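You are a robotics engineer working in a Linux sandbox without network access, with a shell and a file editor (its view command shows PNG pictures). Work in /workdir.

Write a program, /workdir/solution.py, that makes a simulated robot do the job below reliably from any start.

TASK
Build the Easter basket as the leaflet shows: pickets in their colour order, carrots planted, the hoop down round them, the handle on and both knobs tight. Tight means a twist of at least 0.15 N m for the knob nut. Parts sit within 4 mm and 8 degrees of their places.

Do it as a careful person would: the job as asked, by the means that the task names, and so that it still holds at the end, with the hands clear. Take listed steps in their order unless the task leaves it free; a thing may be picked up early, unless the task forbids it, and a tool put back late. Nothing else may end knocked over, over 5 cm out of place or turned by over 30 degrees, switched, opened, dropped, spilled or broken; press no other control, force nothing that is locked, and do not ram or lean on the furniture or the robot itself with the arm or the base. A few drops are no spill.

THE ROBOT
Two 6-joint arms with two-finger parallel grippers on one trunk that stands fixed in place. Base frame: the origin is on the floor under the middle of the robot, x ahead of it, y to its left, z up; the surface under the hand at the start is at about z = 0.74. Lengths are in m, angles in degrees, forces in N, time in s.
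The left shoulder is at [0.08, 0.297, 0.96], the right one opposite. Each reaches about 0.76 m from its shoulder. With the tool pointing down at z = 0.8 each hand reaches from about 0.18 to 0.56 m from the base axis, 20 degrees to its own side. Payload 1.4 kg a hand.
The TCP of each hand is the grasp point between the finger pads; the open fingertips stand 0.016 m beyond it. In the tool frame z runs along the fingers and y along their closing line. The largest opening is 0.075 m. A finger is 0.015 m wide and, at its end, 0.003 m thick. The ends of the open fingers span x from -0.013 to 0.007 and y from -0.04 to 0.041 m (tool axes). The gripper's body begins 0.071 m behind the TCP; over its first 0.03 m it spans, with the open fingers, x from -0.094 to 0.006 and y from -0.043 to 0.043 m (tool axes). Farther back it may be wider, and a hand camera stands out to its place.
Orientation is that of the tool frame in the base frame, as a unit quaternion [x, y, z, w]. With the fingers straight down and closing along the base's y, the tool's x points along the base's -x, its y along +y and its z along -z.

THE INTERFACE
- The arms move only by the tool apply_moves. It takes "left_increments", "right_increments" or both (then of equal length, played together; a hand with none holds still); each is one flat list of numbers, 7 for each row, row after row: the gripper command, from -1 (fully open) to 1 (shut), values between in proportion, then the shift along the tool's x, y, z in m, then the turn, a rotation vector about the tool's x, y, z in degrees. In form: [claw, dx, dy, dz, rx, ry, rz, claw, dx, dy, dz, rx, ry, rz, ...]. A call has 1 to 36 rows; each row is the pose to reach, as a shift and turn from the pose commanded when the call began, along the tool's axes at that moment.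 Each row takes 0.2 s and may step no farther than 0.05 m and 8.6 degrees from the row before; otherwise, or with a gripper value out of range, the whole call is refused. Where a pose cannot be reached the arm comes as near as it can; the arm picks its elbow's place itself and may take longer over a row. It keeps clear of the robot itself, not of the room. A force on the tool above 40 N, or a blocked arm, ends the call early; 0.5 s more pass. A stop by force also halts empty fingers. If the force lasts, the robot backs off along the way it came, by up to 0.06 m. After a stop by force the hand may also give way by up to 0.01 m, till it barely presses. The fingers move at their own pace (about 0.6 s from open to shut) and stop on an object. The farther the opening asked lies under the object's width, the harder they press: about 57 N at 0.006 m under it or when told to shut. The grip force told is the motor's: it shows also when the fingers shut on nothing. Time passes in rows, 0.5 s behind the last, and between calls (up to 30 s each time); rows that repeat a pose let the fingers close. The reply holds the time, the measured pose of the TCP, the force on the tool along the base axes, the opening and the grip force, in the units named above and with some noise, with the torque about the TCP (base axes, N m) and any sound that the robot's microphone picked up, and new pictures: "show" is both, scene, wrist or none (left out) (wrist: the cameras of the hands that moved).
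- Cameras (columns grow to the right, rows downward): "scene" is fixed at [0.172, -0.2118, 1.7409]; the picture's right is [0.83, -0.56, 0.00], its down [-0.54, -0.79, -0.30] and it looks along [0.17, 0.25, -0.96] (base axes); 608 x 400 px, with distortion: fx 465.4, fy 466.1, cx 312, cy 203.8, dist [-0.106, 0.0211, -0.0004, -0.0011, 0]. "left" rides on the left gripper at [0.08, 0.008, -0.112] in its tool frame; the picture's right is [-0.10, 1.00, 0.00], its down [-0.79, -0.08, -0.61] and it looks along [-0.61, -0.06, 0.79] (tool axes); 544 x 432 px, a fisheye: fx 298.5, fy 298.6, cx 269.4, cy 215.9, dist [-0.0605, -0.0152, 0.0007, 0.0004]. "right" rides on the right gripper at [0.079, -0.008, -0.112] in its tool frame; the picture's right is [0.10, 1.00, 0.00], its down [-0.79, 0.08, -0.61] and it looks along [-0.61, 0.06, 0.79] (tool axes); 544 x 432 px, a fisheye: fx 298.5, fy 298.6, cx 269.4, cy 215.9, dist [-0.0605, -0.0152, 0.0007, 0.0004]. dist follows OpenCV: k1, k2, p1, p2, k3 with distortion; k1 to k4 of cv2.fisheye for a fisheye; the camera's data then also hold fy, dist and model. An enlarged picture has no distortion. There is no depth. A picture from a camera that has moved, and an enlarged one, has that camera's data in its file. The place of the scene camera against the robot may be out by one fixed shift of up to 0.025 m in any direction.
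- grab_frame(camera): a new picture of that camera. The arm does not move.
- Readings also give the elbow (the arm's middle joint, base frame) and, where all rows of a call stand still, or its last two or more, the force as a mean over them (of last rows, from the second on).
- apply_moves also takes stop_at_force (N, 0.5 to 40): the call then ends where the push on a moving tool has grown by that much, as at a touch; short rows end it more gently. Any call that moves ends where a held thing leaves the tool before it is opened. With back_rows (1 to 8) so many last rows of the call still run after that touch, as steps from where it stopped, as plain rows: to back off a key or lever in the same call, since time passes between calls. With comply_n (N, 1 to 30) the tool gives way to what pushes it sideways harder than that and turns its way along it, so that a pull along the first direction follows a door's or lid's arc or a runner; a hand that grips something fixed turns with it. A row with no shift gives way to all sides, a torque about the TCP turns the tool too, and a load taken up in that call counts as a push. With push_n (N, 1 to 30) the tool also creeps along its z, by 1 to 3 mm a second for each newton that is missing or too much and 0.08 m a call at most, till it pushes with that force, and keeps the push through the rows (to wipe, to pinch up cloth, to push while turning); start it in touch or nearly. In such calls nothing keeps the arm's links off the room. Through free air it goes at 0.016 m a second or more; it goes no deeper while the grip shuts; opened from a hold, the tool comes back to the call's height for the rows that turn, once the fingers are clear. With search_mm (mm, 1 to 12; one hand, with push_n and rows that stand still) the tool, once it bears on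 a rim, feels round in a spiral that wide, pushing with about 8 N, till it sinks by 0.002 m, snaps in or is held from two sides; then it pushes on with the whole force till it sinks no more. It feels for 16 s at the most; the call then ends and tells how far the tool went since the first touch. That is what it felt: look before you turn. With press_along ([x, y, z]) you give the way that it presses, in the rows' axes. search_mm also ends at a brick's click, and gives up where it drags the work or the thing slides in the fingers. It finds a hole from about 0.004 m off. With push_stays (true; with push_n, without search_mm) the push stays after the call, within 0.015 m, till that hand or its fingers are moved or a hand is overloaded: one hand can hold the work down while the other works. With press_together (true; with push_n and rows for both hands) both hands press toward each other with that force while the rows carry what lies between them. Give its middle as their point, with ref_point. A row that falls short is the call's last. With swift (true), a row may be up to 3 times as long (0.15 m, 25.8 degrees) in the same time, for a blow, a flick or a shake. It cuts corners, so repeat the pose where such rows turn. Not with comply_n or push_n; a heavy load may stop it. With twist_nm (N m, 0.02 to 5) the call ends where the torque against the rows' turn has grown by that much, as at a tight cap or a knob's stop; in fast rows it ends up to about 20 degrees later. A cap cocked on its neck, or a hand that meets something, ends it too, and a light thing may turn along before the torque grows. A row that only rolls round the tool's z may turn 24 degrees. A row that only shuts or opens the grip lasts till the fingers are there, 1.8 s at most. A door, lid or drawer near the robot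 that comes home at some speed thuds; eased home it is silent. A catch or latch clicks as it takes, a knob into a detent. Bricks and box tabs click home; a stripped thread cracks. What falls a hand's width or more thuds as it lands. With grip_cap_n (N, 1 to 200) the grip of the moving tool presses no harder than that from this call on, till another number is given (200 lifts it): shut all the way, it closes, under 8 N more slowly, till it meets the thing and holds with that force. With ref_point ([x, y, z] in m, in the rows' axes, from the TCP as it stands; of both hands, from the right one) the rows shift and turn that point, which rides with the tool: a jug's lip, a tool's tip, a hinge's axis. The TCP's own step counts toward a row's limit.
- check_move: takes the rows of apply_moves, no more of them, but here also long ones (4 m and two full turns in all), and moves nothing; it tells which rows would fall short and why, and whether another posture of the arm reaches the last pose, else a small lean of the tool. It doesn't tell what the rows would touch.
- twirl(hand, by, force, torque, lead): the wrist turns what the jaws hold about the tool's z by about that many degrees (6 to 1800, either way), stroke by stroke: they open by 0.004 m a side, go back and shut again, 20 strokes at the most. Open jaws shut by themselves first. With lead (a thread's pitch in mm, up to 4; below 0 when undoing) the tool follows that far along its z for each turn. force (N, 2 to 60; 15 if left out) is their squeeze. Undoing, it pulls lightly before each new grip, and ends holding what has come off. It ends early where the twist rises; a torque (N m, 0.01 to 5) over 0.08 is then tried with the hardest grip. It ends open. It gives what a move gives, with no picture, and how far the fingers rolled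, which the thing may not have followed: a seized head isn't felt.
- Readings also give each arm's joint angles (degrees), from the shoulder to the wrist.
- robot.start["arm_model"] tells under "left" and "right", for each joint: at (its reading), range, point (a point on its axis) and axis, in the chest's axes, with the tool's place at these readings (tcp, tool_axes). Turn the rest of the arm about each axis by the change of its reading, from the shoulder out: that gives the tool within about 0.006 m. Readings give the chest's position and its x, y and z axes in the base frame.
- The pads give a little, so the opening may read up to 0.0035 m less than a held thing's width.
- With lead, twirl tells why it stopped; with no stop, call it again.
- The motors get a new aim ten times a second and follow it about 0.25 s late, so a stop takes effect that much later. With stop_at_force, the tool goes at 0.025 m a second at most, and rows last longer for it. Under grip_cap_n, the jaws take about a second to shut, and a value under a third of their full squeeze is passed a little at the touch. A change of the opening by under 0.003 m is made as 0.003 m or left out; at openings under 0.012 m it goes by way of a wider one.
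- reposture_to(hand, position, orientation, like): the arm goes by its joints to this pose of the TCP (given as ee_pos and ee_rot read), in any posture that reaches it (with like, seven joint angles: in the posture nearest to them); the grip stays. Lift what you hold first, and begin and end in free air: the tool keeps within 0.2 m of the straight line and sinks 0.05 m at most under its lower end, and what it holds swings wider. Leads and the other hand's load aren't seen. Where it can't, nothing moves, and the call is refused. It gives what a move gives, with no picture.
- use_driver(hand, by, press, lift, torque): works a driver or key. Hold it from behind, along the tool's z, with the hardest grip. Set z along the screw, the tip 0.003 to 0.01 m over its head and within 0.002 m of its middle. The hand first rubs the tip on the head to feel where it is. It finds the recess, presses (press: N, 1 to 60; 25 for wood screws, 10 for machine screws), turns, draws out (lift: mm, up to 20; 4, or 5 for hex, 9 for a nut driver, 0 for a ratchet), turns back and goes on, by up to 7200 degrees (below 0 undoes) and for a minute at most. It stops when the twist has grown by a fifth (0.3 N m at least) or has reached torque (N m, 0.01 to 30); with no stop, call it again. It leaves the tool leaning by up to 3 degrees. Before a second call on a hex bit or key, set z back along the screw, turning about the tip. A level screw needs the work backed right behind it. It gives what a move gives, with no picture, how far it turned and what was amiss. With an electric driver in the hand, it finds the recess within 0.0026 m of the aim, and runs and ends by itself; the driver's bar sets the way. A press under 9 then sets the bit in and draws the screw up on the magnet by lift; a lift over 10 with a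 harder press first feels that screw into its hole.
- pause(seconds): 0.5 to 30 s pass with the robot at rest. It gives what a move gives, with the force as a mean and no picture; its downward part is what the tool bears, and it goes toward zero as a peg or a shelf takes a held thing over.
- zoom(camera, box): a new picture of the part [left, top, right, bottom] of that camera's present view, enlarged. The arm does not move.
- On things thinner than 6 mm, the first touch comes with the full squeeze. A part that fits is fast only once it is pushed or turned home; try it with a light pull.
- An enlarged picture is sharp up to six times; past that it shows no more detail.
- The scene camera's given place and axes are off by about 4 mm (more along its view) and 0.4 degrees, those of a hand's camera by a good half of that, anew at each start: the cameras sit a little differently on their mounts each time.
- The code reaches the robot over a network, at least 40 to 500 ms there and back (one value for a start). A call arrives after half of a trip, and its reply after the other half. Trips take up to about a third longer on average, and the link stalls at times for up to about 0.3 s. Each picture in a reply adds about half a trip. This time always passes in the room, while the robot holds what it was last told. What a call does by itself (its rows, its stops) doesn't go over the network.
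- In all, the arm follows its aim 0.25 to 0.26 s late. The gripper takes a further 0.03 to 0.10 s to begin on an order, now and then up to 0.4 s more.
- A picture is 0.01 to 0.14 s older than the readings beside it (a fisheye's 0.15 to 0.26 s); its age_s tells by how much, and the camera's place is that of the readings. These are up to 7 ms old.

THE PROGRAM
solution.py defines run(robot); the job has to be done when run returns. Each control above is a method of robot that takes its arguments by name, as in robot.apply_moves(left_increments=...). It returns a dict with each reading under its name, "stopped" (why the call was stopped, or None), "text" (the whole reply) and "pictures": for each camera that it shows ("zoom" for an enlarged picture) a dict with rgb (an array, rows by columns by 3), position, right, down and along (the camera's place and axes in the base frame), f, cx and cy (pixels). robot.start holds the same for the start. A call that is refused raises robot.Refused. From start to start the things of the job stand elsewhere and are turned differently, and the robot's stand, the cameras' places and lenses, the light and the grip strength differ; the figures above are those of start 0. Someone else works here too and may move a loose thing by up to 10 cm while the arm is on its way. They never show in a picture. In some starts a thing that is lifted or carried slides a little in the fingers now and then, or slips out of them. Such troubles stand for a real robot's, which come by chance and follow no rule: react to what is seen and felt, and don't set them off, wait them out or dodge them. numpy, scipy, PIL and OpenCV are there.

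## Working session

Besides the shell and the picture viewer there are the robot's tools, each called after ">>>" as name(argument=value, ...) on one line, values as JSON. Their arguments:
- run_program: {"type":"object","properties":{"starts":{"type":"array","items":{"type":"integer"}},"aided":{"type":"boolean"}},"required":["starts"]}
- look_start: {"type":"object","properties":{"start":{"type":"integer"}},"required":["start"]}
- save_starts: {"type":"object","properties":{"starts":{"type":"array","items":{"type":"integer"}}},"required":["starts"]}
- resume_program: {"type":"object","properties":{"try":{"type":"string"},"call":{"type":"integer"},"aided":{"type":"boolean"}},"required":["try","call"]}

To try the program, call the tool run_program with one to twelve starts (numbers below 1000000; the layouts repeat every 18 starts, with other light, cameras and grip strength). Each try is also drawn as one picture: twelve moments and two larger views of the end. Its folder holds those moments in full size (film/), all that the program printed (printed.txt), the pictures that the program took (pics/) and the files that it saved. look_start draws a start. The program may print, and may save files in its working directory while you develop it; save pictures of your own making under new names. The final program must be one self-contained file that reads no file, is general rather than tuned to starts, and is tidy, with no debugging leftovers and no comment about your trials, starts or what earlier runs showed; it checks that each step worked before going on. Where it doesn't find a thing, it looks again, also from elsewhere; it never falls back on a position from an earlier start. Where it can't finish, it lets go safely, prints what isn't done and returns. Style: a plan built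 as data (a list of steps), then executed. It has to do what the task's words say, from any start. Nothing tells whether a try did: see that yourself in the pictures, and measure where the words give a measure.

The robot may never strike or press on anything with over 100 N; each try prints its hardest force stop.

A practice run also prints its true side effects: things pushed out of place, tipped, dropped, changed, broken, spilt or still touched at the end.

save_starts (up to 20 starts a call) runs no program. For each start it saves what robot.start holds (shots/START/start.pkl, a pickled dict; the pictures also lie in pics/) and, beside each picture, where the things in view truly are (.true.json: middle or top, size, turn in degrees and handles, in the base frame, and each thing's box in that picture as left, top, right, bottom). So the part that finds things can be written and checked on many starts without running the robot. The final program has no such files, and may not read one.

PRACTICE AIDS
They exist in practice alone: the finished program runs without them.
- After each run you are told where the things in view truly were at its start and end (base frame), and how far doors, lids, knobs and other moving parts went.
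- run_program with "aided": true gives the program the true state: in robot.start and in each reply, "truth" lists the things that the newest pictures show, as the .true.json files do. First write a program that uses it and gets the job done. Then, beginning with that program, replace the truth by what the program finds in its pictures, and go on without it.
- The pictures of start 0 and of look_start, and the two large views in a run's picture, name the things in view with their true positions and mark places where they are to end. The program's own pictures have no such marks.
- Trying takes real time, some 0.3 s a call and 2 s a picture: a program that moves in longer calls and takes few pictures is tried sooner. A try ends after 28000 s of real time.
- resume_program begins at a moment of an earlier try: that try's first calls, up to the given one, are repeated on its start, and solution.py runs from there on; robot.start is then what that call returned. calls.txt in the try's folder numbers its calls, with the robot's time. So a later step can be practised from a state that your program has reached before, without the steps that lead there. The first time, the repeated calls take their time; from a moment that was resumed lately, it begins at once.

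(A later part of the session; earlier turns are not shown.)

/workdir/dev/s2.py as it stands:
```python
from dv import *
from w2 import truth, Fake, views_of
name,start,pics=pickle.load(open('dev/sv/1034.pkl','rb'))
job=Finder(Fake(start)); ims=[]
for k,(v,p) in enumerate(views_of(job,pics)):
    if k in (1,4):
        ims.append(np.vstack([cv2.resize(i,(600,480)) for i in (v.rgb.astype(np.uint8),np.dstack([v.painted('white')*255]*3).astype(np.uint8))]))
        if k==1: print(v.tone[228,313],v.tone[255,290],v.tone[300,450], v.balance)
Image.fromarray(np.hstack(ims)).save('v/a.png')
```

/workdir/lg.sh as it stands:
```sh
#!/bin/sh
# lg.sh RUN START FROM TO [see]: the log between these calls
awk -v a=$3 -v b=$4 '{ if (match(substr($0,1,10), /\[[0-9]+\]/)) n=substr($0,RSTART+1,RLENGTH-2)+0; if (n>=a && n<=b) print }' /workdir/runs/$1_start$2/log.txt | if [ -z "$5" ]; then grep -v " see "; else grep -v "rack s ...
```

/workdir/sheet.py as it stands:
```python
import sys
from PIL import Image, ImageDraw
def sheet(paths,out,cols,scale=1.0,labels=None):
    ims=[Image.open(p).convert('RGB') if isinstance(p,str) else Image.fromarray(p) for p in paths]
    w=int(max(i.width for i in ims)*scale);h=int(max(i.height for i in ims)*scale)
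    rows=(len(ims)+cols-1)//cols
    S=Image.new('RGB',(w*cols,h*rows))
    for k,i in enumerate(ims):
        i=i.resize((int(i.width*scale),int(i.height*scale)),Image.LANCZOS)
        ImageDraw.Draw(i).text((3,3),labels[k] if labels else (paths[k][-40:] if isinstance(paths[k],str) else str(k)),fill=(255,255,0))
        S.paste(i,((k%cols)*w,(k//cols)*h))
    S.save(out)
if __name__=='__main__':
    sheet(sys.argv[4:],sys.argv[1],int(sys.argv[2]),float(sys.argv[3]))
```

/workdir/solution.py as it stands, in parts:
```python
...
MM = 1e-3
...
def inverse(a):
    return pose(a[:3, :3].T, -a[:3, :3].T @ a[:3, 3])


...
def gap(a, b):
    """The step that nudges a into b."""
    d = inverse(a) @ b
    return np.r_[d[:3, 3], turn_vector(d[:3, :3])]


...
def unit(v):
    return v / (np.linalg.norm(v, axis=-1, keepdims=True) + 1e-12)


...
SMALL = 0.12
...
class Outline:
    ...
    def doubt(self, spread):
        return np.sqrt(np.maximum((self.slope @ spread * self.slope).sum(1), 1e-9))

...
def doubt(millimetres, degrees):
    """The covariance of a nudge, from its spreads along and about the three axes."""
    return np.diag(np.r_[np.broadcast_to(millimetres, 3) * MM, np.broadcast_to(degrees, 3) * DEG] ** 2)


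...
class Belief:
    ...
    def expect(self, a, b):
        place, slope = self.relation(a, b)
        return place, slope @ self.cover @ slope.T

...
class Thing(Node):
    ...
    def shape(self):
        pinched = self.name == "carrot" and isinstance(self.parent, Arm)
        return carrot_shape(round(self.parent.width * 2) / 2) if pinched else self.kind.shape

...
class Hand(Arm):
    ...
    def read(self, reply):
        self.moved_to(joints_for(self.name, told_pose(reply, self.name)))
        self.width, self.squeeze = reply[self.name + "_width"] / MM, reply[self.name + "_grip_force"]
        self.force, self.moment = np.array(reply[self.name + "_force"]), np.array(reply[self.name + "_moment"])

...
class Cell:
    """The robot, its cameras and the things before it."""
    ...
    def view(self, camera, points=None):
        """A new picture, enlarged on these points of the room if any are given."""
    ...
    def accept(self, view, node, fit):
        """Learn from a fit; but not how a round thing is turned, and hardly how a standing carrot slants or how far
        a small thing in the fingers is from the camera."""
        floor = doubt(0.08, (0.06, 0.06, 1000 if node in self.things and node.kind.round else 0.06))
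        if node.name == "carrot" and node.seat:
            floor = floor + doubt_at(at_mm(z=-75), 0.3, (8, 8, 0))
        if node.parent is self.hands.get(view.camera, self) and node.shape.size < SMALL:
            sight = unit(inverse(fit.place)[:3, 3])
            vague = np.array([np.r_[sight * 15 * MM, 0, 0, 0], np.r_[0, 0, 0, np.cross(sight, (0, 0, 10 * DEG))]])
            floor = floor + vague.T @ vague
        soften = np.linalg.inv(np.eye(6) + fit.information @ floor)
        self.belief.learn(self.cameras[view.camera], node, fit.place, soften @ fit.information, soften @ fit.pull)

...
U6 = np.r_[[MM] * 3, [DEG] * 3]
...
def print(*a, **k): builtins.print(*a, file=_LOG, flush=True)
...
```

View /workdir/v/a.png

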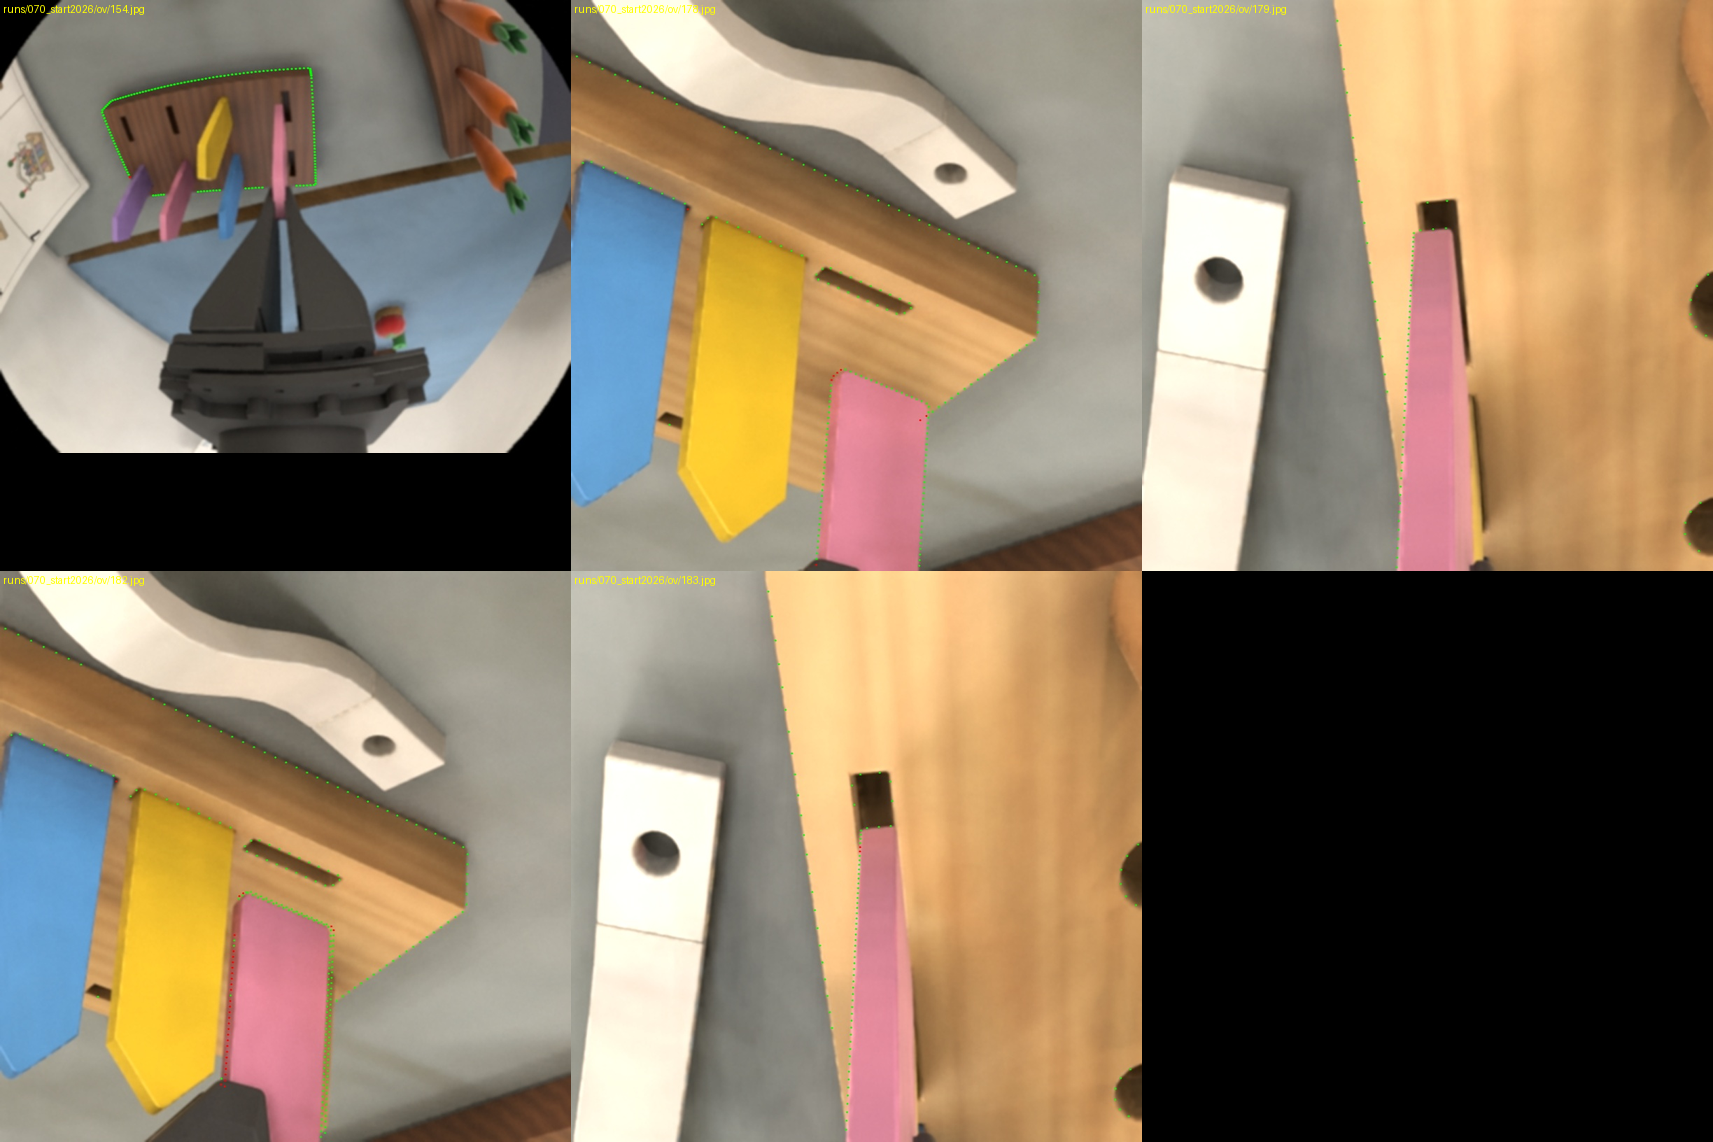

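```bash
cd /workdir && ./lg.sh 066 2019 166 246 see | grep -v "hoop\|handle\|knob" | cut -c1-120 | head -130
```

```text
[166] t317 r travel [0.236 0.009 0.88] err [1.9 1.5 0.4 -0.2 -0.1 0.1] F [-0.4 -0.5 1.8] w 32.2 0.1
 [167] see r carrot share 0.91/0.96 n 86 moved [0.3 1. -0.5 1.8 -0.1 0.]
 [167] see r base share 0.95/0.96 n 224 moved [-1. 0.6 0.3 -0.1 0. -0.1]
[168] t321 r glide z102.1 err [-1.1 0.3 0.1 -0. -0. -0.] F [-2.9 -2.3 1.7] w 32.2 0.0
 [169] see r carrot share 0.82/0.88 n 91 moved [0.8 0.9 0.2 1.3 -0.1 0.]
 [169] see r carrot share 0.83/0.88 n 91 moved [0.8 0.7 -0.4 1.6 -0.1 0.5]
[170] t323 r glide z84.4 err [-0.5 -1. -1.2 0.3 -0.1 0.1] F [-1. -0.3 1.9] w 32.2 0.1
 [171] see r carrot share 0.80/0.86 n 92 moved [0.8 0.9 0.2 0.9 -0.3 0.]
 [171] see r carrot share 0.81/0.86 n 91 moved [0.8 0.8 -0.5 1.3 -0.2 -0.7]
[172] t325 r glide z84.5 err [-0.2 -1.1 -0.9 0.3 -0.2 0.1] F [-2.3 -2. -0.3] w 32.2 0.0
[173] t326 r grip 10 F [-2.1 -1.9 0.1] w 13.4 17.2
[174] t328 r glide z109.9 err [0.6 -0.2 -1.9 0.2 0.1 0.] F [-0.5 -0.9 -1.2] w 13.4 16.6
 [175] see r carrot share 0.90/0.95 n 70 moved [0.3 1. 0.7 0.6 0. 0.]
== LOWER right carrot base [0.417 -0.03 0.747]
[176] t335 r travel [0.416 -0.029 0.852] err [-2.6 2.7 -0. 0.3 -0.1 -0.4] F [0.8 0.7 0.5] w 13.4 16.5
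 [177] see r base share 0.95/0.97 n 274 moved [0.8 -0.7 -0.8 -0.2 0.1 -0.]
 [177] see r carrot share 0.92/0.92 n 69 moved [-0.4 -0.4 0.2 -0.2 0.5 0.]
== NO WITNESS
[178] t338 r glide z108.7 err [-1.3 -1.4 -3.6 0.3 0.2 -0.1] F [4.7 2.4 0.6] w 13.4 17.1
 [179] see r base share 0.96/0.99 n 99 moved [0.4 -1.1 1.8 -0.3 -0.1 0.]
 [179] see r carrot share 1.00/1.00 n 54 moved [-2.4 -0.2 5.5 -0.3 3. 0.]
[180] t340 r glide z80.8 err [-0.5 1.2 1.5 -0.4 0.3 0.1] F [0.9 -0.8 5.4] w 13.4 16.8
[181] t342 r glide z73.8 err [-0.6 1.5 7.6 -0.3 0.4 -0.1] F [-3.3 -1.7 7.5] w 13.4 17.2
 [182] see r base share 0.98/0.98 n 73 moved [0.7 -0. -0.3 -0. 0.1 0.1]
 [182] see r carrot share 0.93/0.93 n 38 moved [-1.9 -0.2 1.2 -0.3 2.4 0.]
[183] t344 r glide z72.7 err [-0.5 1.4 9.2 -0.2 0.7 -0.2] F [-0.4 0.2 6.2] w 13.4 16.9
 [184] see r base share 0.98/0.98 n 72 moved [-0.2 -0.1 -0.4 -0.1 0.1 -0.1]
 [184] see r carrot share 0.94/0.94 n 45 moved [-1.7 -0. 1.5 -0.1 2.5 -0.]
[185] t346 r glide z70.4 err [-1.1 1.9 11.1 -0.4 1.1 -0.2] F [-0.1 0.7 7.] w 13.4 16.6
 [186] see r base share 0.97/0.97 n 69 moved [-0.1 -0.2 -0.2 -0. 0. -0.1]
 [186] see r carrot share 0.91/0.93 n 42 moved [-1.1 -0. 1.5 -0.1 1.6 -0.]
[187] t349 r glide z104.0 err [0.8 -0.6 -1.1 0.1 -0.1 0.2] F [-3.3 -4. -2.2] w 13.4 17.2
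Trying again: the carrot stops short of its seat.
CHECKPOINT 187 fitted 5 real 316
== LOWER right carrot base [0.418 -0.03 0.747]
[188] t351 r travel [0.417 -0.029 0.844] err [1.1 0. -1. -0.1 0. 0.2] F [3.9 3. 0.7] w 13.4 16.8
 [189] see r base share 0.94/0.96 n 286 moved [-0.1 -0.1 0.2 -0.1 0. -0.]
 [189] see r carrot share 0.95/0.95 n 85 moved [1.5 -0.2 -1.9 0.4 -4.8 0.]
== NO WITNESS
[190] t353 r glide z101.8 err [-0.3 0.5 -0.9 0.1 -0.1 0.3] F [3.5 2.8 -0.8] w 13.4 16.9
 [191] see r base share 0.97/1.00 n 99 moved [0. -0.3 0.8 -0.1 -0.1 -0.]
 [191] see r carrot share 1.00/1.00 n 57 moved [-1.2 0.1 4. 0.1 0.2 -0.]
[192] t355 r glide z80.8 err [-0.2 -1. 14.5 -0. -0.1 -0.2] F [0.3 0.6 8.2] w 13.4 17.2
 BLOCKED 1 [-1.3 0.1 0.] aim [-0.1 0.1 0.]
[193] t357 r glide z101.8 err [-0.5 -0.9 -1.5 0.1 -0.3 -0.1] F [-3. -3.5 -1.8] w 13.4 17.4
 [194] see r base share 0.96/0.99 n 101 moved [0.7 0.5 0.6 -0. -0. 0.]
 [194] see r carrot share 1.00/1.00 n 54 moved [0.1 0. -0. -0.1 1. -0.]
[195] t359 r glide z80.9 err [3.4 0.4 14. -0.7 0.1 0.1] F [2.4 2.7 10.5] w 13.4 17.1
 BLOCKED 2 [1. -4.1 0.] aim [0. -0.2 -0.]
[196] t360 r glide z96.9 err [0.6 -0.9 0.4 0. -0. -0.1] F [0.4 -0.5 -1.8] w 13.4 17.1
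[197] t362 r glide z80.9 err [2. 0.7 13.8 -0.5 0.1 0.1] F [2.3 1.9 10.] w 13.4 17.0
 BLOCKED 3 [1. -2.3 0.] aim [-0. -0.2 -0.]
[198] t363 r glide z101.9 err [0. -0.7 -2.1 0.2 0. -0.1] F [0.1 -0.3 -1.6] w 13.4 17.2
 [199] see r base share 0.97/1.00 n 99 moved [-0.2 -0.5 0.6 -0.1 -0. -0.]
 [199] see r carrot share 1.00/1.00 n 54 moved [0.2 0. -0.1 -0.1 1.1 0.]
[200] t366 r glide z81.1 err [-0. -0.9 12.6 -0.2 0.1 0.1] F [0.6 0.5 8.5] w 13.4 17.4
 BLOCKED 4 [-1.1 0.4 -0.] aim [0. -0.2 0.]
[201] t367 r glide z97.1 err [0.3 -0.7 0.3 -0. 0.1 -0.] F [-4.5 -3. -0.6] w 13.4 17.1
[202] t368 r glide z81.1 err [1.4 0.1 13.7 -0.5 0.2 0.1] F [2.9 1.1 8.9] w 13.4 17.1
 BLOCKED 5 [0.4 -1.5 0.] aim [-0.1 -0.1 0.]
[203] t370 r glide z97.1 err [0.4 -0.8 -0.5 -0.1 0.1 0.3] F [4.9 3.9 -0.5] w 13.4 16.9
[204] t371 r glide z81.1 err [0.4 -1.3 13.6 -0.1 -0. -0.1] F [2.3 1.5 9.8] w 13.4 17.3
 BLOCKED 6 [-1.5 0.3 0.] aim [0.1 -0.1 0.]
[205] t373 r glide z102.1 err [2.5 0.2 2. -0.3 0. -0.] F [-1.2 -1.2 -2.1] w 13.4 17.4
 [206] see r base share 0.96/1.00 n 97 moved [0.2 0.2 0.4 0. -0. -0.1]
 [206] see r carrot share 1.00/1.00 n 53 moved [0.5 -0.3 -0.2 -0.3 0.2 -0.]
[207] t375 r glide z81.3 err [2.5 -0.3 13.5 -0.3 0.1 0.2] F [1.8 2.2 9.1] w 13.4 17.0
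 BLOCKED 7 [0.1 -2.1 -0.] aim [0.1 -0.1 0.]
[208] t376 r glide z97.3 err [1.1 -2. 1.1 0.1 -0.1 0.] F [1. 0.6 -0.7] w 13.4 17.5
[209] t378 r glide z81.3 err [2.8 0.4 13.6 -0.4 -0. 0.2] F [2.9 1.2 10.6] w 13.4 17.5
 BLOCKED 8 [0.7 -2.2 -0.] aim [0.1 -0.1 0.]
[210] t379 r glide z97.3 err [1. -0.9 -1.3 0.1 -0.1 -0.] F [2.6 1.4 0.5] w 13.4 16.8
[211] t381 r glide z81.3 err [0.9 -0.8 12.9 0.1 -0. 0.] F [-0.1 -0.1 9.6] w 13.4 17.1
 BLOCKED 9 [-0.9 0.6 -0.] aim [0.1 -0.1 0.]
[212] t382 r glide z102.3 err [2.8 1. 2.3 -0.3 0.1 0.] F [-0.1 -0.8 -1.3] w 13.4 17.2
 [213] see r base share 0.97/1.00 n 97 moved [0.1 -0.2 0.6 -0. -0. 0.]
 [213] see r carrot share 0.99/0.99 n 53 moved [0.6 0.1 -0.5 -0. 0.1 -0.]
[214] t385 r glide z81.5 err [3. 0.3 13. -0.7 0.1 0.2] F [3. 1.7 9.1] w 13.4 18.3
 BLOCKED 10 [1.2 -2.6 0.] aim [0.1 -0. 0.]
[215] t386 r glide z97.5 err [1.5 -0.5 3.2 -0.1 0. -0.] F [-0.8 0. -1.1] w 13.4 17.1
[216] t388 r glide z81.5 err [1.8 0.9 0.4 -0.4 0.1 0.4] F [0.2 -1.1 2.6] w 13.4 17.5
[217] t389 r glide z74.5 err [0.1 1. 7.1 -0.4 0.1 -0.1] F [0.1 0. 6.3] w 13.4 16.9
 [218] see r base share 0.98/0.99 n 76 moved [0. -0.9 -0.1 -0.1 0.1 0.1]
 [218] see r carrot share 0.96/0.98 n 41 moved [-1.6 0.1 0.3 0. 0.4 -0.]
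[219] t391 r glide z73.4 err [-0.5 1.1 8. -0.3 0.6 0.2] F [-5. -4. 5.5] w 13.4 16.9
 [220] see r base share 0.98/0.98 n 71 moved [-0.3 0.1 -0.3 -0. 0.1 -0.]
 [220] see r carrot share 0.98/1.00 n 41 moved [-1. 0.1 1.3 0. 1.1 -0.]
[221] t394 r glide z71.0 err [-0.7 1.9 10.3 -0.5 0.6 0.1] F [-0.6 0.2 7.4] w 13.4 17.6
 [222] see r base share 0.98/0.98 n 73 moved [0.3 -0. -0.3 -0.1 0. -0.]
 [222] see r carrot share 0.96/0.98 n 39 moved [-0.3 -0. 0.6 -0.1 -0.1 -0.]
[223] t397 r glide z104.9 err [-0.3 1.3 -3.1 0. 0.2 -0.1] F [1. 0.8 -2.] w 13.4 17.0
Trying again: the carrot stops short of its seat.
CHECKPOINT 223 fitted 5 real 361
== LOWER right carrot base [0.419 -0.029 0.747]
[224] t398 r travel [0.417 -0.028 0.845] err [-0.1 1.6 -2.5 0.1 0.3 0.1] F [-0.8 0. -2.8] w 13.4 16.9
 [225] see r base share 0.91/0.94 n 282 moved [-1. 0.4 -0.2 -0.2 0.4 -0.1]
 [225] see r carrot share 0.93/0.93 n 74 moved [3.5 -0. -3.7 0.4 -4.7 0.]
== NO WITNESS
[226] t400 r glide z105.3 err [-1. -0.4 -2. 0.2 0. -0.] F [-1.9 -0.1 -1.3] w 13.4 16.1
 [227] see r base share 0.97/1.00 n 98 moved [0.3 -0.3 1. -0. -0.1 -0.]
 [227] see r carrot share 1.00/1.00 n 53 moved [-1. 0.2 2.2 0.1 1.3 -0.]
[228] t403 r glide z82.3 err [-2. -1.1 12.5 0.5 0.1 0.] F [-0.6 0.1 8.4] w 13.4 16.8
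 BLOCKED 1 [-1.3 2.6 -0.] aim [-0.1 0.1 0.]
[229] t404 r glide z103.3 err [0.9 0.8 1.6 -0. 0. -0.1] F [-3.6 -3.8 -2.2] w 13.4 16.9
 [230] see r base share 0.97/1.00 n 98 moved [-0.1 0.6 0.3 0.1 0. -0.]
 [230] see r carrot share 0.98/1.00 n 53 moved [-0.2 0.1 0.5 -0. 1. -0.]
[231] t406 r glide z82.2 err [2.4 1. 12.2 -0.5 0. 0.2] F [2.4 2.2 11.9] w 13.4 16.8
 BLOCKED 2 [1.5 -3.3 -0.] aim [0. -0.2 -0.]
[232] t408 r glide z98.2 err [0.7 0.7 1.2 -0.1 0. 0.1] F [-3.4 -2.4 -0.7] w 13.4 17.2
[233] t409 r glide z82.2 err [0.4 0.9 0. -0.3 0.2 -0.1] F [3. 2.1 2.6] w 13.4 16.7
[234] t411 r glide z75.2 err [0.8 0.7 6.2 -0.2 0.1 0.1] F [0.1 0.5 6.7] w 13.4 16.6
 miss [0.9 -1. 3.2 0.2 -0.]
[236] t413 r grip 24 F [-2. -1.3 -0.4] w 24.4 0.4
[237] t414 r grip 32 F [-1.4 -1.2 0.] w 32.5 0.0
[238] t417 r glide z137.0 err [1.2 -0.6 -1.6 -0.2 0.2 -0.2] F [-1.5 -1. -2.9] w 32.5 0.0
 [239] see r base share 0.91/0.92 n 277 moved [-0.2 -0.4 -0.3 -0.1 0.1 -0.2]
 [239] see r carrot share 0.90/0.90 n 86 moved [-0.9 0.3 -0.5 3. -4.8 -0.]
Trying again: the carrot is not where it was.
== LOCATE carrot [0.414 -0.026 0.798]
[240] t420 r glide z176.8 err [0.8 0.4 -1.7 -0.3 -0. -0.2] F [3.2 2.6 1.2] w 32.5 0.1
[241] t421 r glide z215.4 err [0.2 -0.5 -0.1 0.2 0.1 0.2] F [-1.4 -2. -3.2] w 32.5 0.0
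 [242] see r base share 0.94/0.95 n 380 moved [-1. -0.5 -0.3 -0. 0.1 -0.]
 [242] see r carrot share 0.96/0.96 n 75 moved [3.7 -3.4 2.7 -0.2 -8.3 1.]
 [242] see r carrot share 0.98/0.98 n 18 moved [-3.5 1.9 4.1 -2.8 -4. 0.3]
 [242] see r carrot share 0.59/0.83 n 57 moved [-0.6 -8.3 8.6 -3.6 -1.2 -3.1]
 [242] see r carrot share 0.14/0.14 n 83 moved [-0.8 -1. -0.1 6.3 -1.6 -0.1]
 [242] see r carrot share 0.25/0.25 n 51 moved [-1.3 0.2 -8.2 5.9 12.1 -0.1]
 [242] see r carrot share 0.30/0.30 n 36 moved [-0.1 0. -0.2 16. 12.7 -0.8]
 [242] see r carrot share 0.93/0.94 n 76 moved [-4.3 1.2 1. -3.7 5.6 -0.]
 [242] see r carrot share 0.94/0.97 n 75 moved [-2.1 2.7 3.3 -4.4 6.6 0.]
```

```bash
cd /workdir && python3 sheet.py v/a.png 3 0.8 runs/066_start2019/ov/175.jpg runs/066_start2019/ov/179.jpg runs/066_start2019/ov/182.jpg runs/066_start2019/ov/171.jpg runs/066_start2019/ov/191.jpg runs/066_start2019/ov/239.jpg
```

```text
(no output)
```

View /workdir/v/a.png

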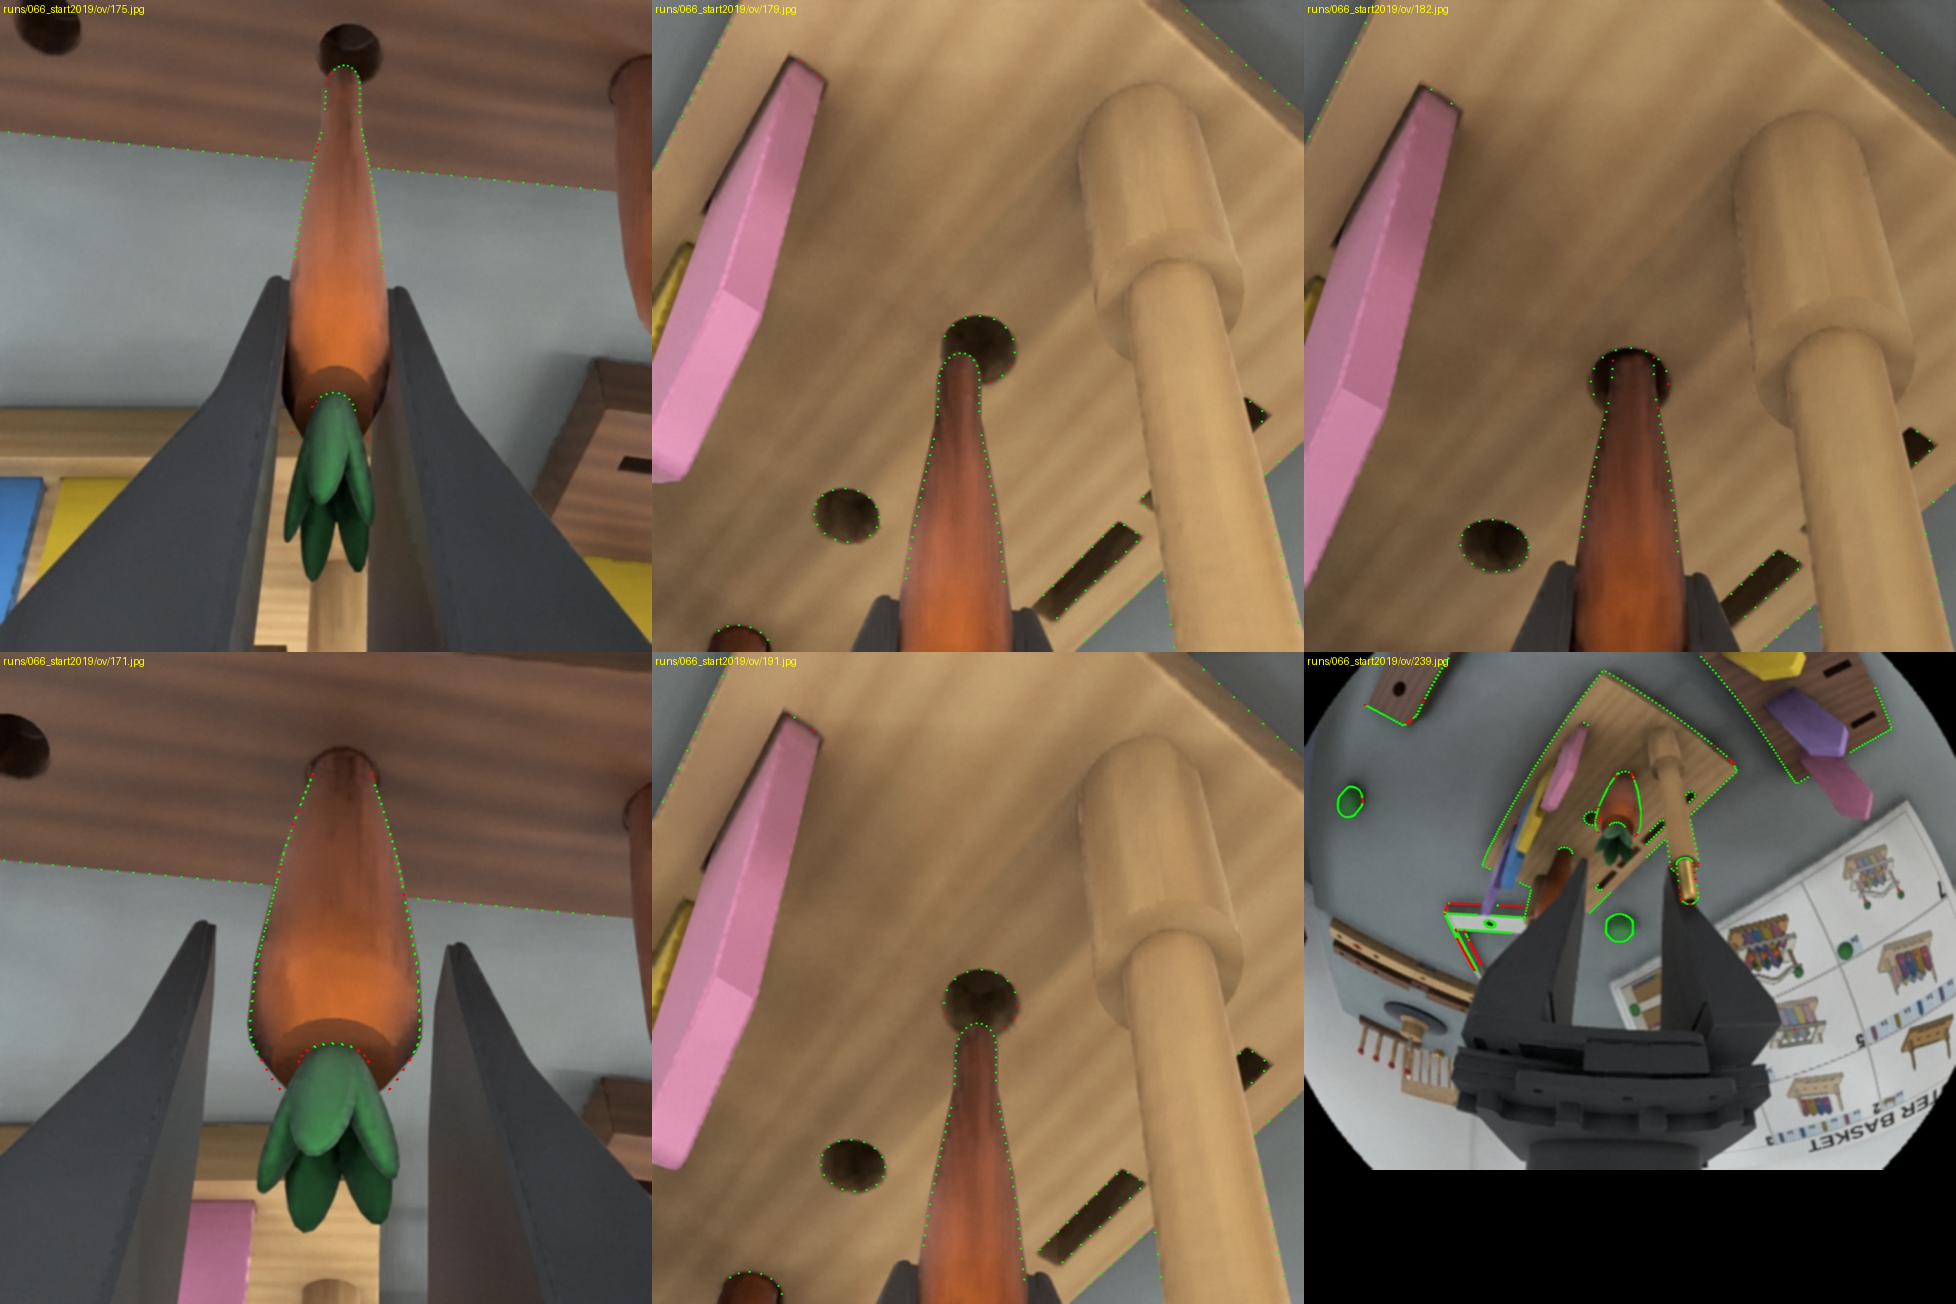

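```bash
cd /workdir && cat dev/replay.py | head -40; ls runs/066_start2019/cp | sort -n | head -12 | tr '\n' ' '; ls bak/ctx14a | head -20 | tr '\n' ' '; cat build.sh
```

```text
"""replay.py NNN_startS until [hook.py] [solution]: run a solution (default: the run's own) on the recorded replies of that run (in /tmp/rp)"""
import sys,glob,pickle,os,shutil
d=f'/workdir/runs/{sys.argv[1]}'; f=open(d+'/rec.pkl','rb'); until=int(sys.argv[2]); hook=open(sys.argv[3]).read() if len(sys.argv)>3 and sys.argv[3]!='-' else ''
src=open(sys.argv[4] if len(sys.argv)>4 else d+'/solution.py').read()
w='/tmp/rp/'+os.path.basename(d); shutil.rmtree(w,ignore_errors=True); os.makedirs(w); os.chdir(w)
import types; m=types.ModuleType('sol'); sys.modules['sol']=m; G=m.__dict__; exec(compile(src,'solution.py','exec'),G)
class R:
    class Refused(Exception): pass
    start=pickle.load(f)[2]; n=0
    def __getattr__(s,name):
        def call(**kw):
            s.n+=1
            try: m,k,r=pickle.load(f)
            except EOFError: raise G['Enough']
            if m!=name or s.n>until: print('ended at',s.n,name,m); raise G['Enough']
            return r
        return call
G['checkpoint']=lambda job:None; G['RUN']=sys.argv[1]
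exec(hook,G)
G['run'](R())
if 'finish' in G: G['finish']()
18.pkl 53.pkl 76.pkl 103.pkl 133.pkl 164.pkl 187.pkl 223.pkl 246.pkl 266.pkl 294.pkl 347.pkl a_geometry.py b_parts.py c_sight.py d_arm.py e_belief.py f_hand.py g_cell.py h_plan.py i_job.py j_hands.py k_build.py z_main.py #!/bin/sh
cd /workdir && cat src/[a-y]_*.py "$@" > solution.py && python3 -c "import ast;ast.parse(open('/workdir/solution.py').read())"
```

```bash
cd /workdir && cat > dev/hk2.py <<'EOF'
_acc = Cell.accept
def _accept(cell, view, node, fit):
    tr = cell.robot.n >= 166 and (node.name == 'carrot' or node.name == 'base')
    c = next((t for t in cell.things if t.name == 'carrot' and t.parent in cell.hands.values()), None)
    def st():
        if not c: return ''
        b = cell.things[2]; r, s = cell.belief.expect(b, c); h = cell.belief.expect(c.parent, c)
        return '%s inhand %s sd %s' % ((r[:3, 3] / MM).round(1), (gap(inverse(c.parent.grasp.at), c.at) / U6).round(1), (np.sqrt(np.diag(h[1])) / U6).round(1))
    a = st(); _acc(cell, view, node, fit)
    if tr and c and node is c: builtins.print(cell.robot.n, node.name, a, '\n      ->', st())
Cell.accept = _accept
EOF
ls runs/066_start2019/solution.py; time python3 dev/replay.py 066_start2019 192 dev/hk2.py 2>&1 | tail -22
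```

```text
runs/066_start2019/solution.py
175 carrot [ 83.  167.9  30.6] inhand [-0.5  0.   1.2  0.   0.2  0. ] sd [2.2 2.3 1.  1.7 1.5 0. ] 
      -> [ 84.  167.2  30.7] inhand [ 0.1  1.1  1.3  0.6 -0.3 -0. ] sd [0.6 0.1 1.  0.1 0.7 0. ]
177 carrot [40.8  3.5 34.5] inhand [ 0.2  1.1  1.3  0.6 -0.3 -0. ] sd [10.2  2.7  4.1  2.   7.   0. ] 
      -> [41.   4.2 34.3] inhand [-0.4  0.6  1.1  0.2  0.7  0. ] sd [2.1 0.2 3.7 0.2 2.6 0. ]
179 carrot [38.2  2.3 25.9] inhand [-0.4  0.6  1.1  0.2  0.7  0. ] sd [2.1 0.2 3.7 0.2 2.6 0. ] 
      -> [41.3  4.3 33.3] inhand [-4.   0.3  8.5 -0.   2.6  0. ] sd [1.6 0.2 2.6 0.2 2.2 0. ]
182 carrot [41.5  0.5 11.7] inhand [-4.   0.3  8.5 -0.   2.6  0. ] sd [3.4 0.8 2.9 0.7 3.1 0. ] 
      -> [42.9  1.5 11.8] inhand [-5.7  0.1  8.7 -0.3  3.8  0. ] sd [2.  0.2 2.7 0.2 2.3 0. ]
184 carrot [42.9  1.4 11.6] inhand [-5.7  0.1  8.7 -0.3  3.8  0. ] sd [3.5 0.8 3.  0.7 3.2 0. ] 
      -> [43.2  1.6 11.8] inhand [-6.   0.   8.9 -0.3  4.1  0. ] sd [2.1 0.2 2.9 0.2 2.3 0. ]
186 carrot [43.3  1.5 11.7] inhand [-6.   0.   8.9 -0.3  4.1  0. ] sd [3.6 0.8 3.1 0.7 3.2 0. ] 
      -> [43.1  1.5 11.8] inhand [-5.9 -0.1  9.  -0.4  3.8  0. ] sd [2.  0.2 3.  0.2 2.3 0. ]
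189 carrot [40.  -1.4 33.4] inhand [-5.9 -0.1  9.  -0.4  3.8  0. ] sd [2.  0.2 3.  0.2 2.3 0. ] 
      -> [40.  -1.3 33.6] inhand [-5.9 -0.1  9.2 -0.3  2.9  0. ] sd [1.5 0.2 2.6 0.2 2.  0. ]
191 carrot [39.8  0.8 30. ] inhand [-5.9 -0.1  9.2 -0.3  2.9  0. ] sd [9.4 2.4 4.8 2.  7.3 0. ] 
      -> [38.9 -0.1 30. ] inhand [-4.7  0.2  9.2 -0.1  2.9  0. ] sd [2.7 0.2 4.3 0.3 3.1 0. ]
ended at 193 apply_moves apply_moves
fitted 5 calls 193 real 44 busy 0
real	0m44.475s
user	0m51.989s
sys	0m0.665s
```

```bash
cd /workdir && for v in "40 10" "100 10"; do set -- $v; sed "s/sight \* 15 \* MM/sight * (15 + ($1 - 15) * (node.name == 'carrot' and self.robot.n > 160)) * MM/; s/(0, 0, 10 \* DEG))\]\])/(0, 0, $2 * DEG))]])/" runs/066_start2019/solution.py > /tmp/sol_$1.py; done; sed -i "s#w='/tmp/rp/'+os.path.basename(d)#w='/tmp/rp%d/'%os.getpid()+os.path.basename(d)#" dev/replay.py; (python3 dev/replay.py 066_start2019 181 dev/hk2.py /tmp/sol_40.py 2>&1 | tail -8 > /tmp/o1 &  python3 dev/replay.py 066_start2019 181 dev/hk2.py /tmp/sol_100.py 2>&1 | tail -8 > /tmp/o2; wait); cat /tmp/o1 /tmp/o2; rm -rf /tmp/rp[0-9]*
```

```text
175 carrot [ 83.  167.9  30.6] inhand [-0.5  0.   1.2  0.   0.2  0. ] sd [2.2 2.3 1.  1.7 1.5 0. ] 
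      -> [ 84.  167.2  30.7] inhand [ 0.2  1.1  1.3  0.6 -0.3 -0. ] sd [0.6 0.1 1.  0.1 0.7 0. ]
177 carrot [40.8  3.5 34.5] inhand [ 0.2  1.1  1.3  0.6 -0.3 -0. ] sd [10.2  2.7  4.1  2.   7.   0. ] 
      -> [41.5  4.5 35.3] inhand [-1.   0.5  2.1  0.1  1.1  0. ] sd [2.2 0.2 3.8 0.2 2.6 0. ]
179 carrot [38.7  2.6 26.9] inhand [-1.   0.5  2.1  0.1  1.1  0. ] sd [2.2 0.2 3.8 0.2 2.6 0. ] 
      -> [41.7  4.6 34. ] inhand [-4.5  0.3  9.2 -0.1  3.2  0. ] sd [1.7 0.2 2.7 0.2 2.3 0. ]
ended at 182 zoom zoom
fitted 5 calls 182 real 53 busy 0
175 carrot [ 83.  167.9  30.6] inhand [-0.5  0.   1.2  0.   0.2  0. ] sd [2.2 2.3 1.  1.7 1.5 0. ] 
      -> [ 84.  167.2  30.7] inhand [ 0.2  1.1  1.3  0.6 -0.3 -0. ] sd [0.6 0.1 1.  0.1 0.7 0. ]
177 carrot [40.8  3.5 34.5] inhand [ 0.2  1.1  1.3  0.6 -0.3 -0. ] sd [10.2  2.7  4.1  2.   7.   0. ] 
      -> [41.6  4.6 35.5] inhand [-1.1  0.5  2.3  0.1  1.2  0. ] sd [2.2 0.2 3.8 0.2 2.6 0. ]
179 carrot [38.8  2.7 27.1] inhand [-1.1  0.5  2.3  0.1  1.2  0. ] sd [2.2 0.2 3.8 0.2 2.6 0. ] 
      -> [41.8  4.6 34.1] inhand [-4.5  0.3  9.3 -0.1  3.3  0. ] sd [1.7 0.2 2.7 0.2 2.3 0. ]
ended at 182 zoom zoom
fitted 5 calls 182 real 52 busy 0
```

```bash
cd /workdir && python3 - <<'EOF'
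s=open('runs/066_start2019/solution.py').read()
a='''        if node.parent is self.hands.get(view.camera, self) and node.shape.size < SMALL:'''
s1=s.replace(a,'''        if node.name == "carrot" and not node.seat and self.robot.n > 160:
            floor = floor + doubt(0.4, 0.5)
'''+a)
open('/tmp/s1.py','w').write(s1)
b='''            floor = floor + vague.T @ vague
'''
s2=s.replace(b,b+'''            if self.robot.n > 160:
                across = np.r_[unit(np.cross(np.cross(sight, (0, 0, 1)), sight)) * 0.3 * MM, 0, 0, 0]
                floor = floor + np.outer(across, across)
''')
open('/tmp/s2.py','w').write(s2)
EOF
(python3 dev/replay.py 066_start2019 181 dev/hk2.py /tmp/s1.py 2>&1 | tail -8 > /tmp/o1 &  python3 dev/replay.py 066_start2019 181 dev/hk2.py /tmp/s2.py 2>&1 | tail -8 > /tmp/o2; wait); cat /tmp/o1 /tmp/o2; rm -rf /tmp/rp[0-9]*
```

```text
175 carrot [ 83.  167.9  30.6] inhand [-0.5  0.   1.2  0.   0.2  0. ] sd [2.2 2.3 1.  1.7 1.5 0. ] 
      -> [ 83.9 167.2  30.7] inhand [ 0.1  1.   1.3  0.7 -0.2 -0. ] sd [0.7 0.4 1.  0.3 0.8 0. ]
177 carrot [40.8  3.6 34.4] inhand [ 0.1  1.   1.3  0.7 -0.2 -0. ] sd [0.7 0.4 1.  0.3 0.8 0. ] 
      -> [40.9  3.9 34.4] inhand [-0.1  0.7  1.2  0.5  0.1 -0. ] sd [0.6 0.3 1.  0.2 0.8 0. ]
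179 carrot [38.1  2.  26. ] inhand [-0.1  0.7  1.2  0.5  0.1 -0. ] sd [10.2  2.7  4.1  2.   7.   0. ] 
      -> [38.   2.2 26.8] inhand [-0.2  0.5  2.   0.3  0.8  0. ] sd [2.3 0.4 3.7 0.4 2.7 0. ]
ended at 182 apply_moves zoom
fitted 5 calls 182 real 55 busy 0
175 carrot [ 83.  167.9  30.6] inhand [-0.5  0.   1.2  0.   0.2  0. ] sd [2.2 2.3 1.  1.7 1.5 0. ] 
      -> [ 84.  167.2  30.7] inhand [ 0.1  1.1  1.3  0.6 -0.3 -0. ] sd [0.7 0.1 1.  0.1 0.7 0. ]
177 carrot [40.8  3.5 34.5] inhand [ 0.1  1.   1.3  0.6 -0.3 -0. ] sd [0.7 0.1 1.  0.1 0.7 0. ] 
      -> [41.   3.8 34.4] inhand [-0.1  0.9  1.3  0.5 -0.2 -0. ] sd [0.6 0.1 1.  0.1 0.7 0. ]
179 carrot [38.2  1.8 26.1] inhand [-0.1  0.9  1.3  0.5 -0.2 -0. ] sd [10.2  2.7  4.1  2.   7.   0. ] 
      -> [38.1  2.2 27. ] inhand [-0.2  0.6  2.2  0.1  0.4  0. ] sd [2.3 0.2 3.7 0.2 2.6 0. ]
ended at 182 apply_moves zoom
fitted 5 calls 182 real 56 busy 0
```

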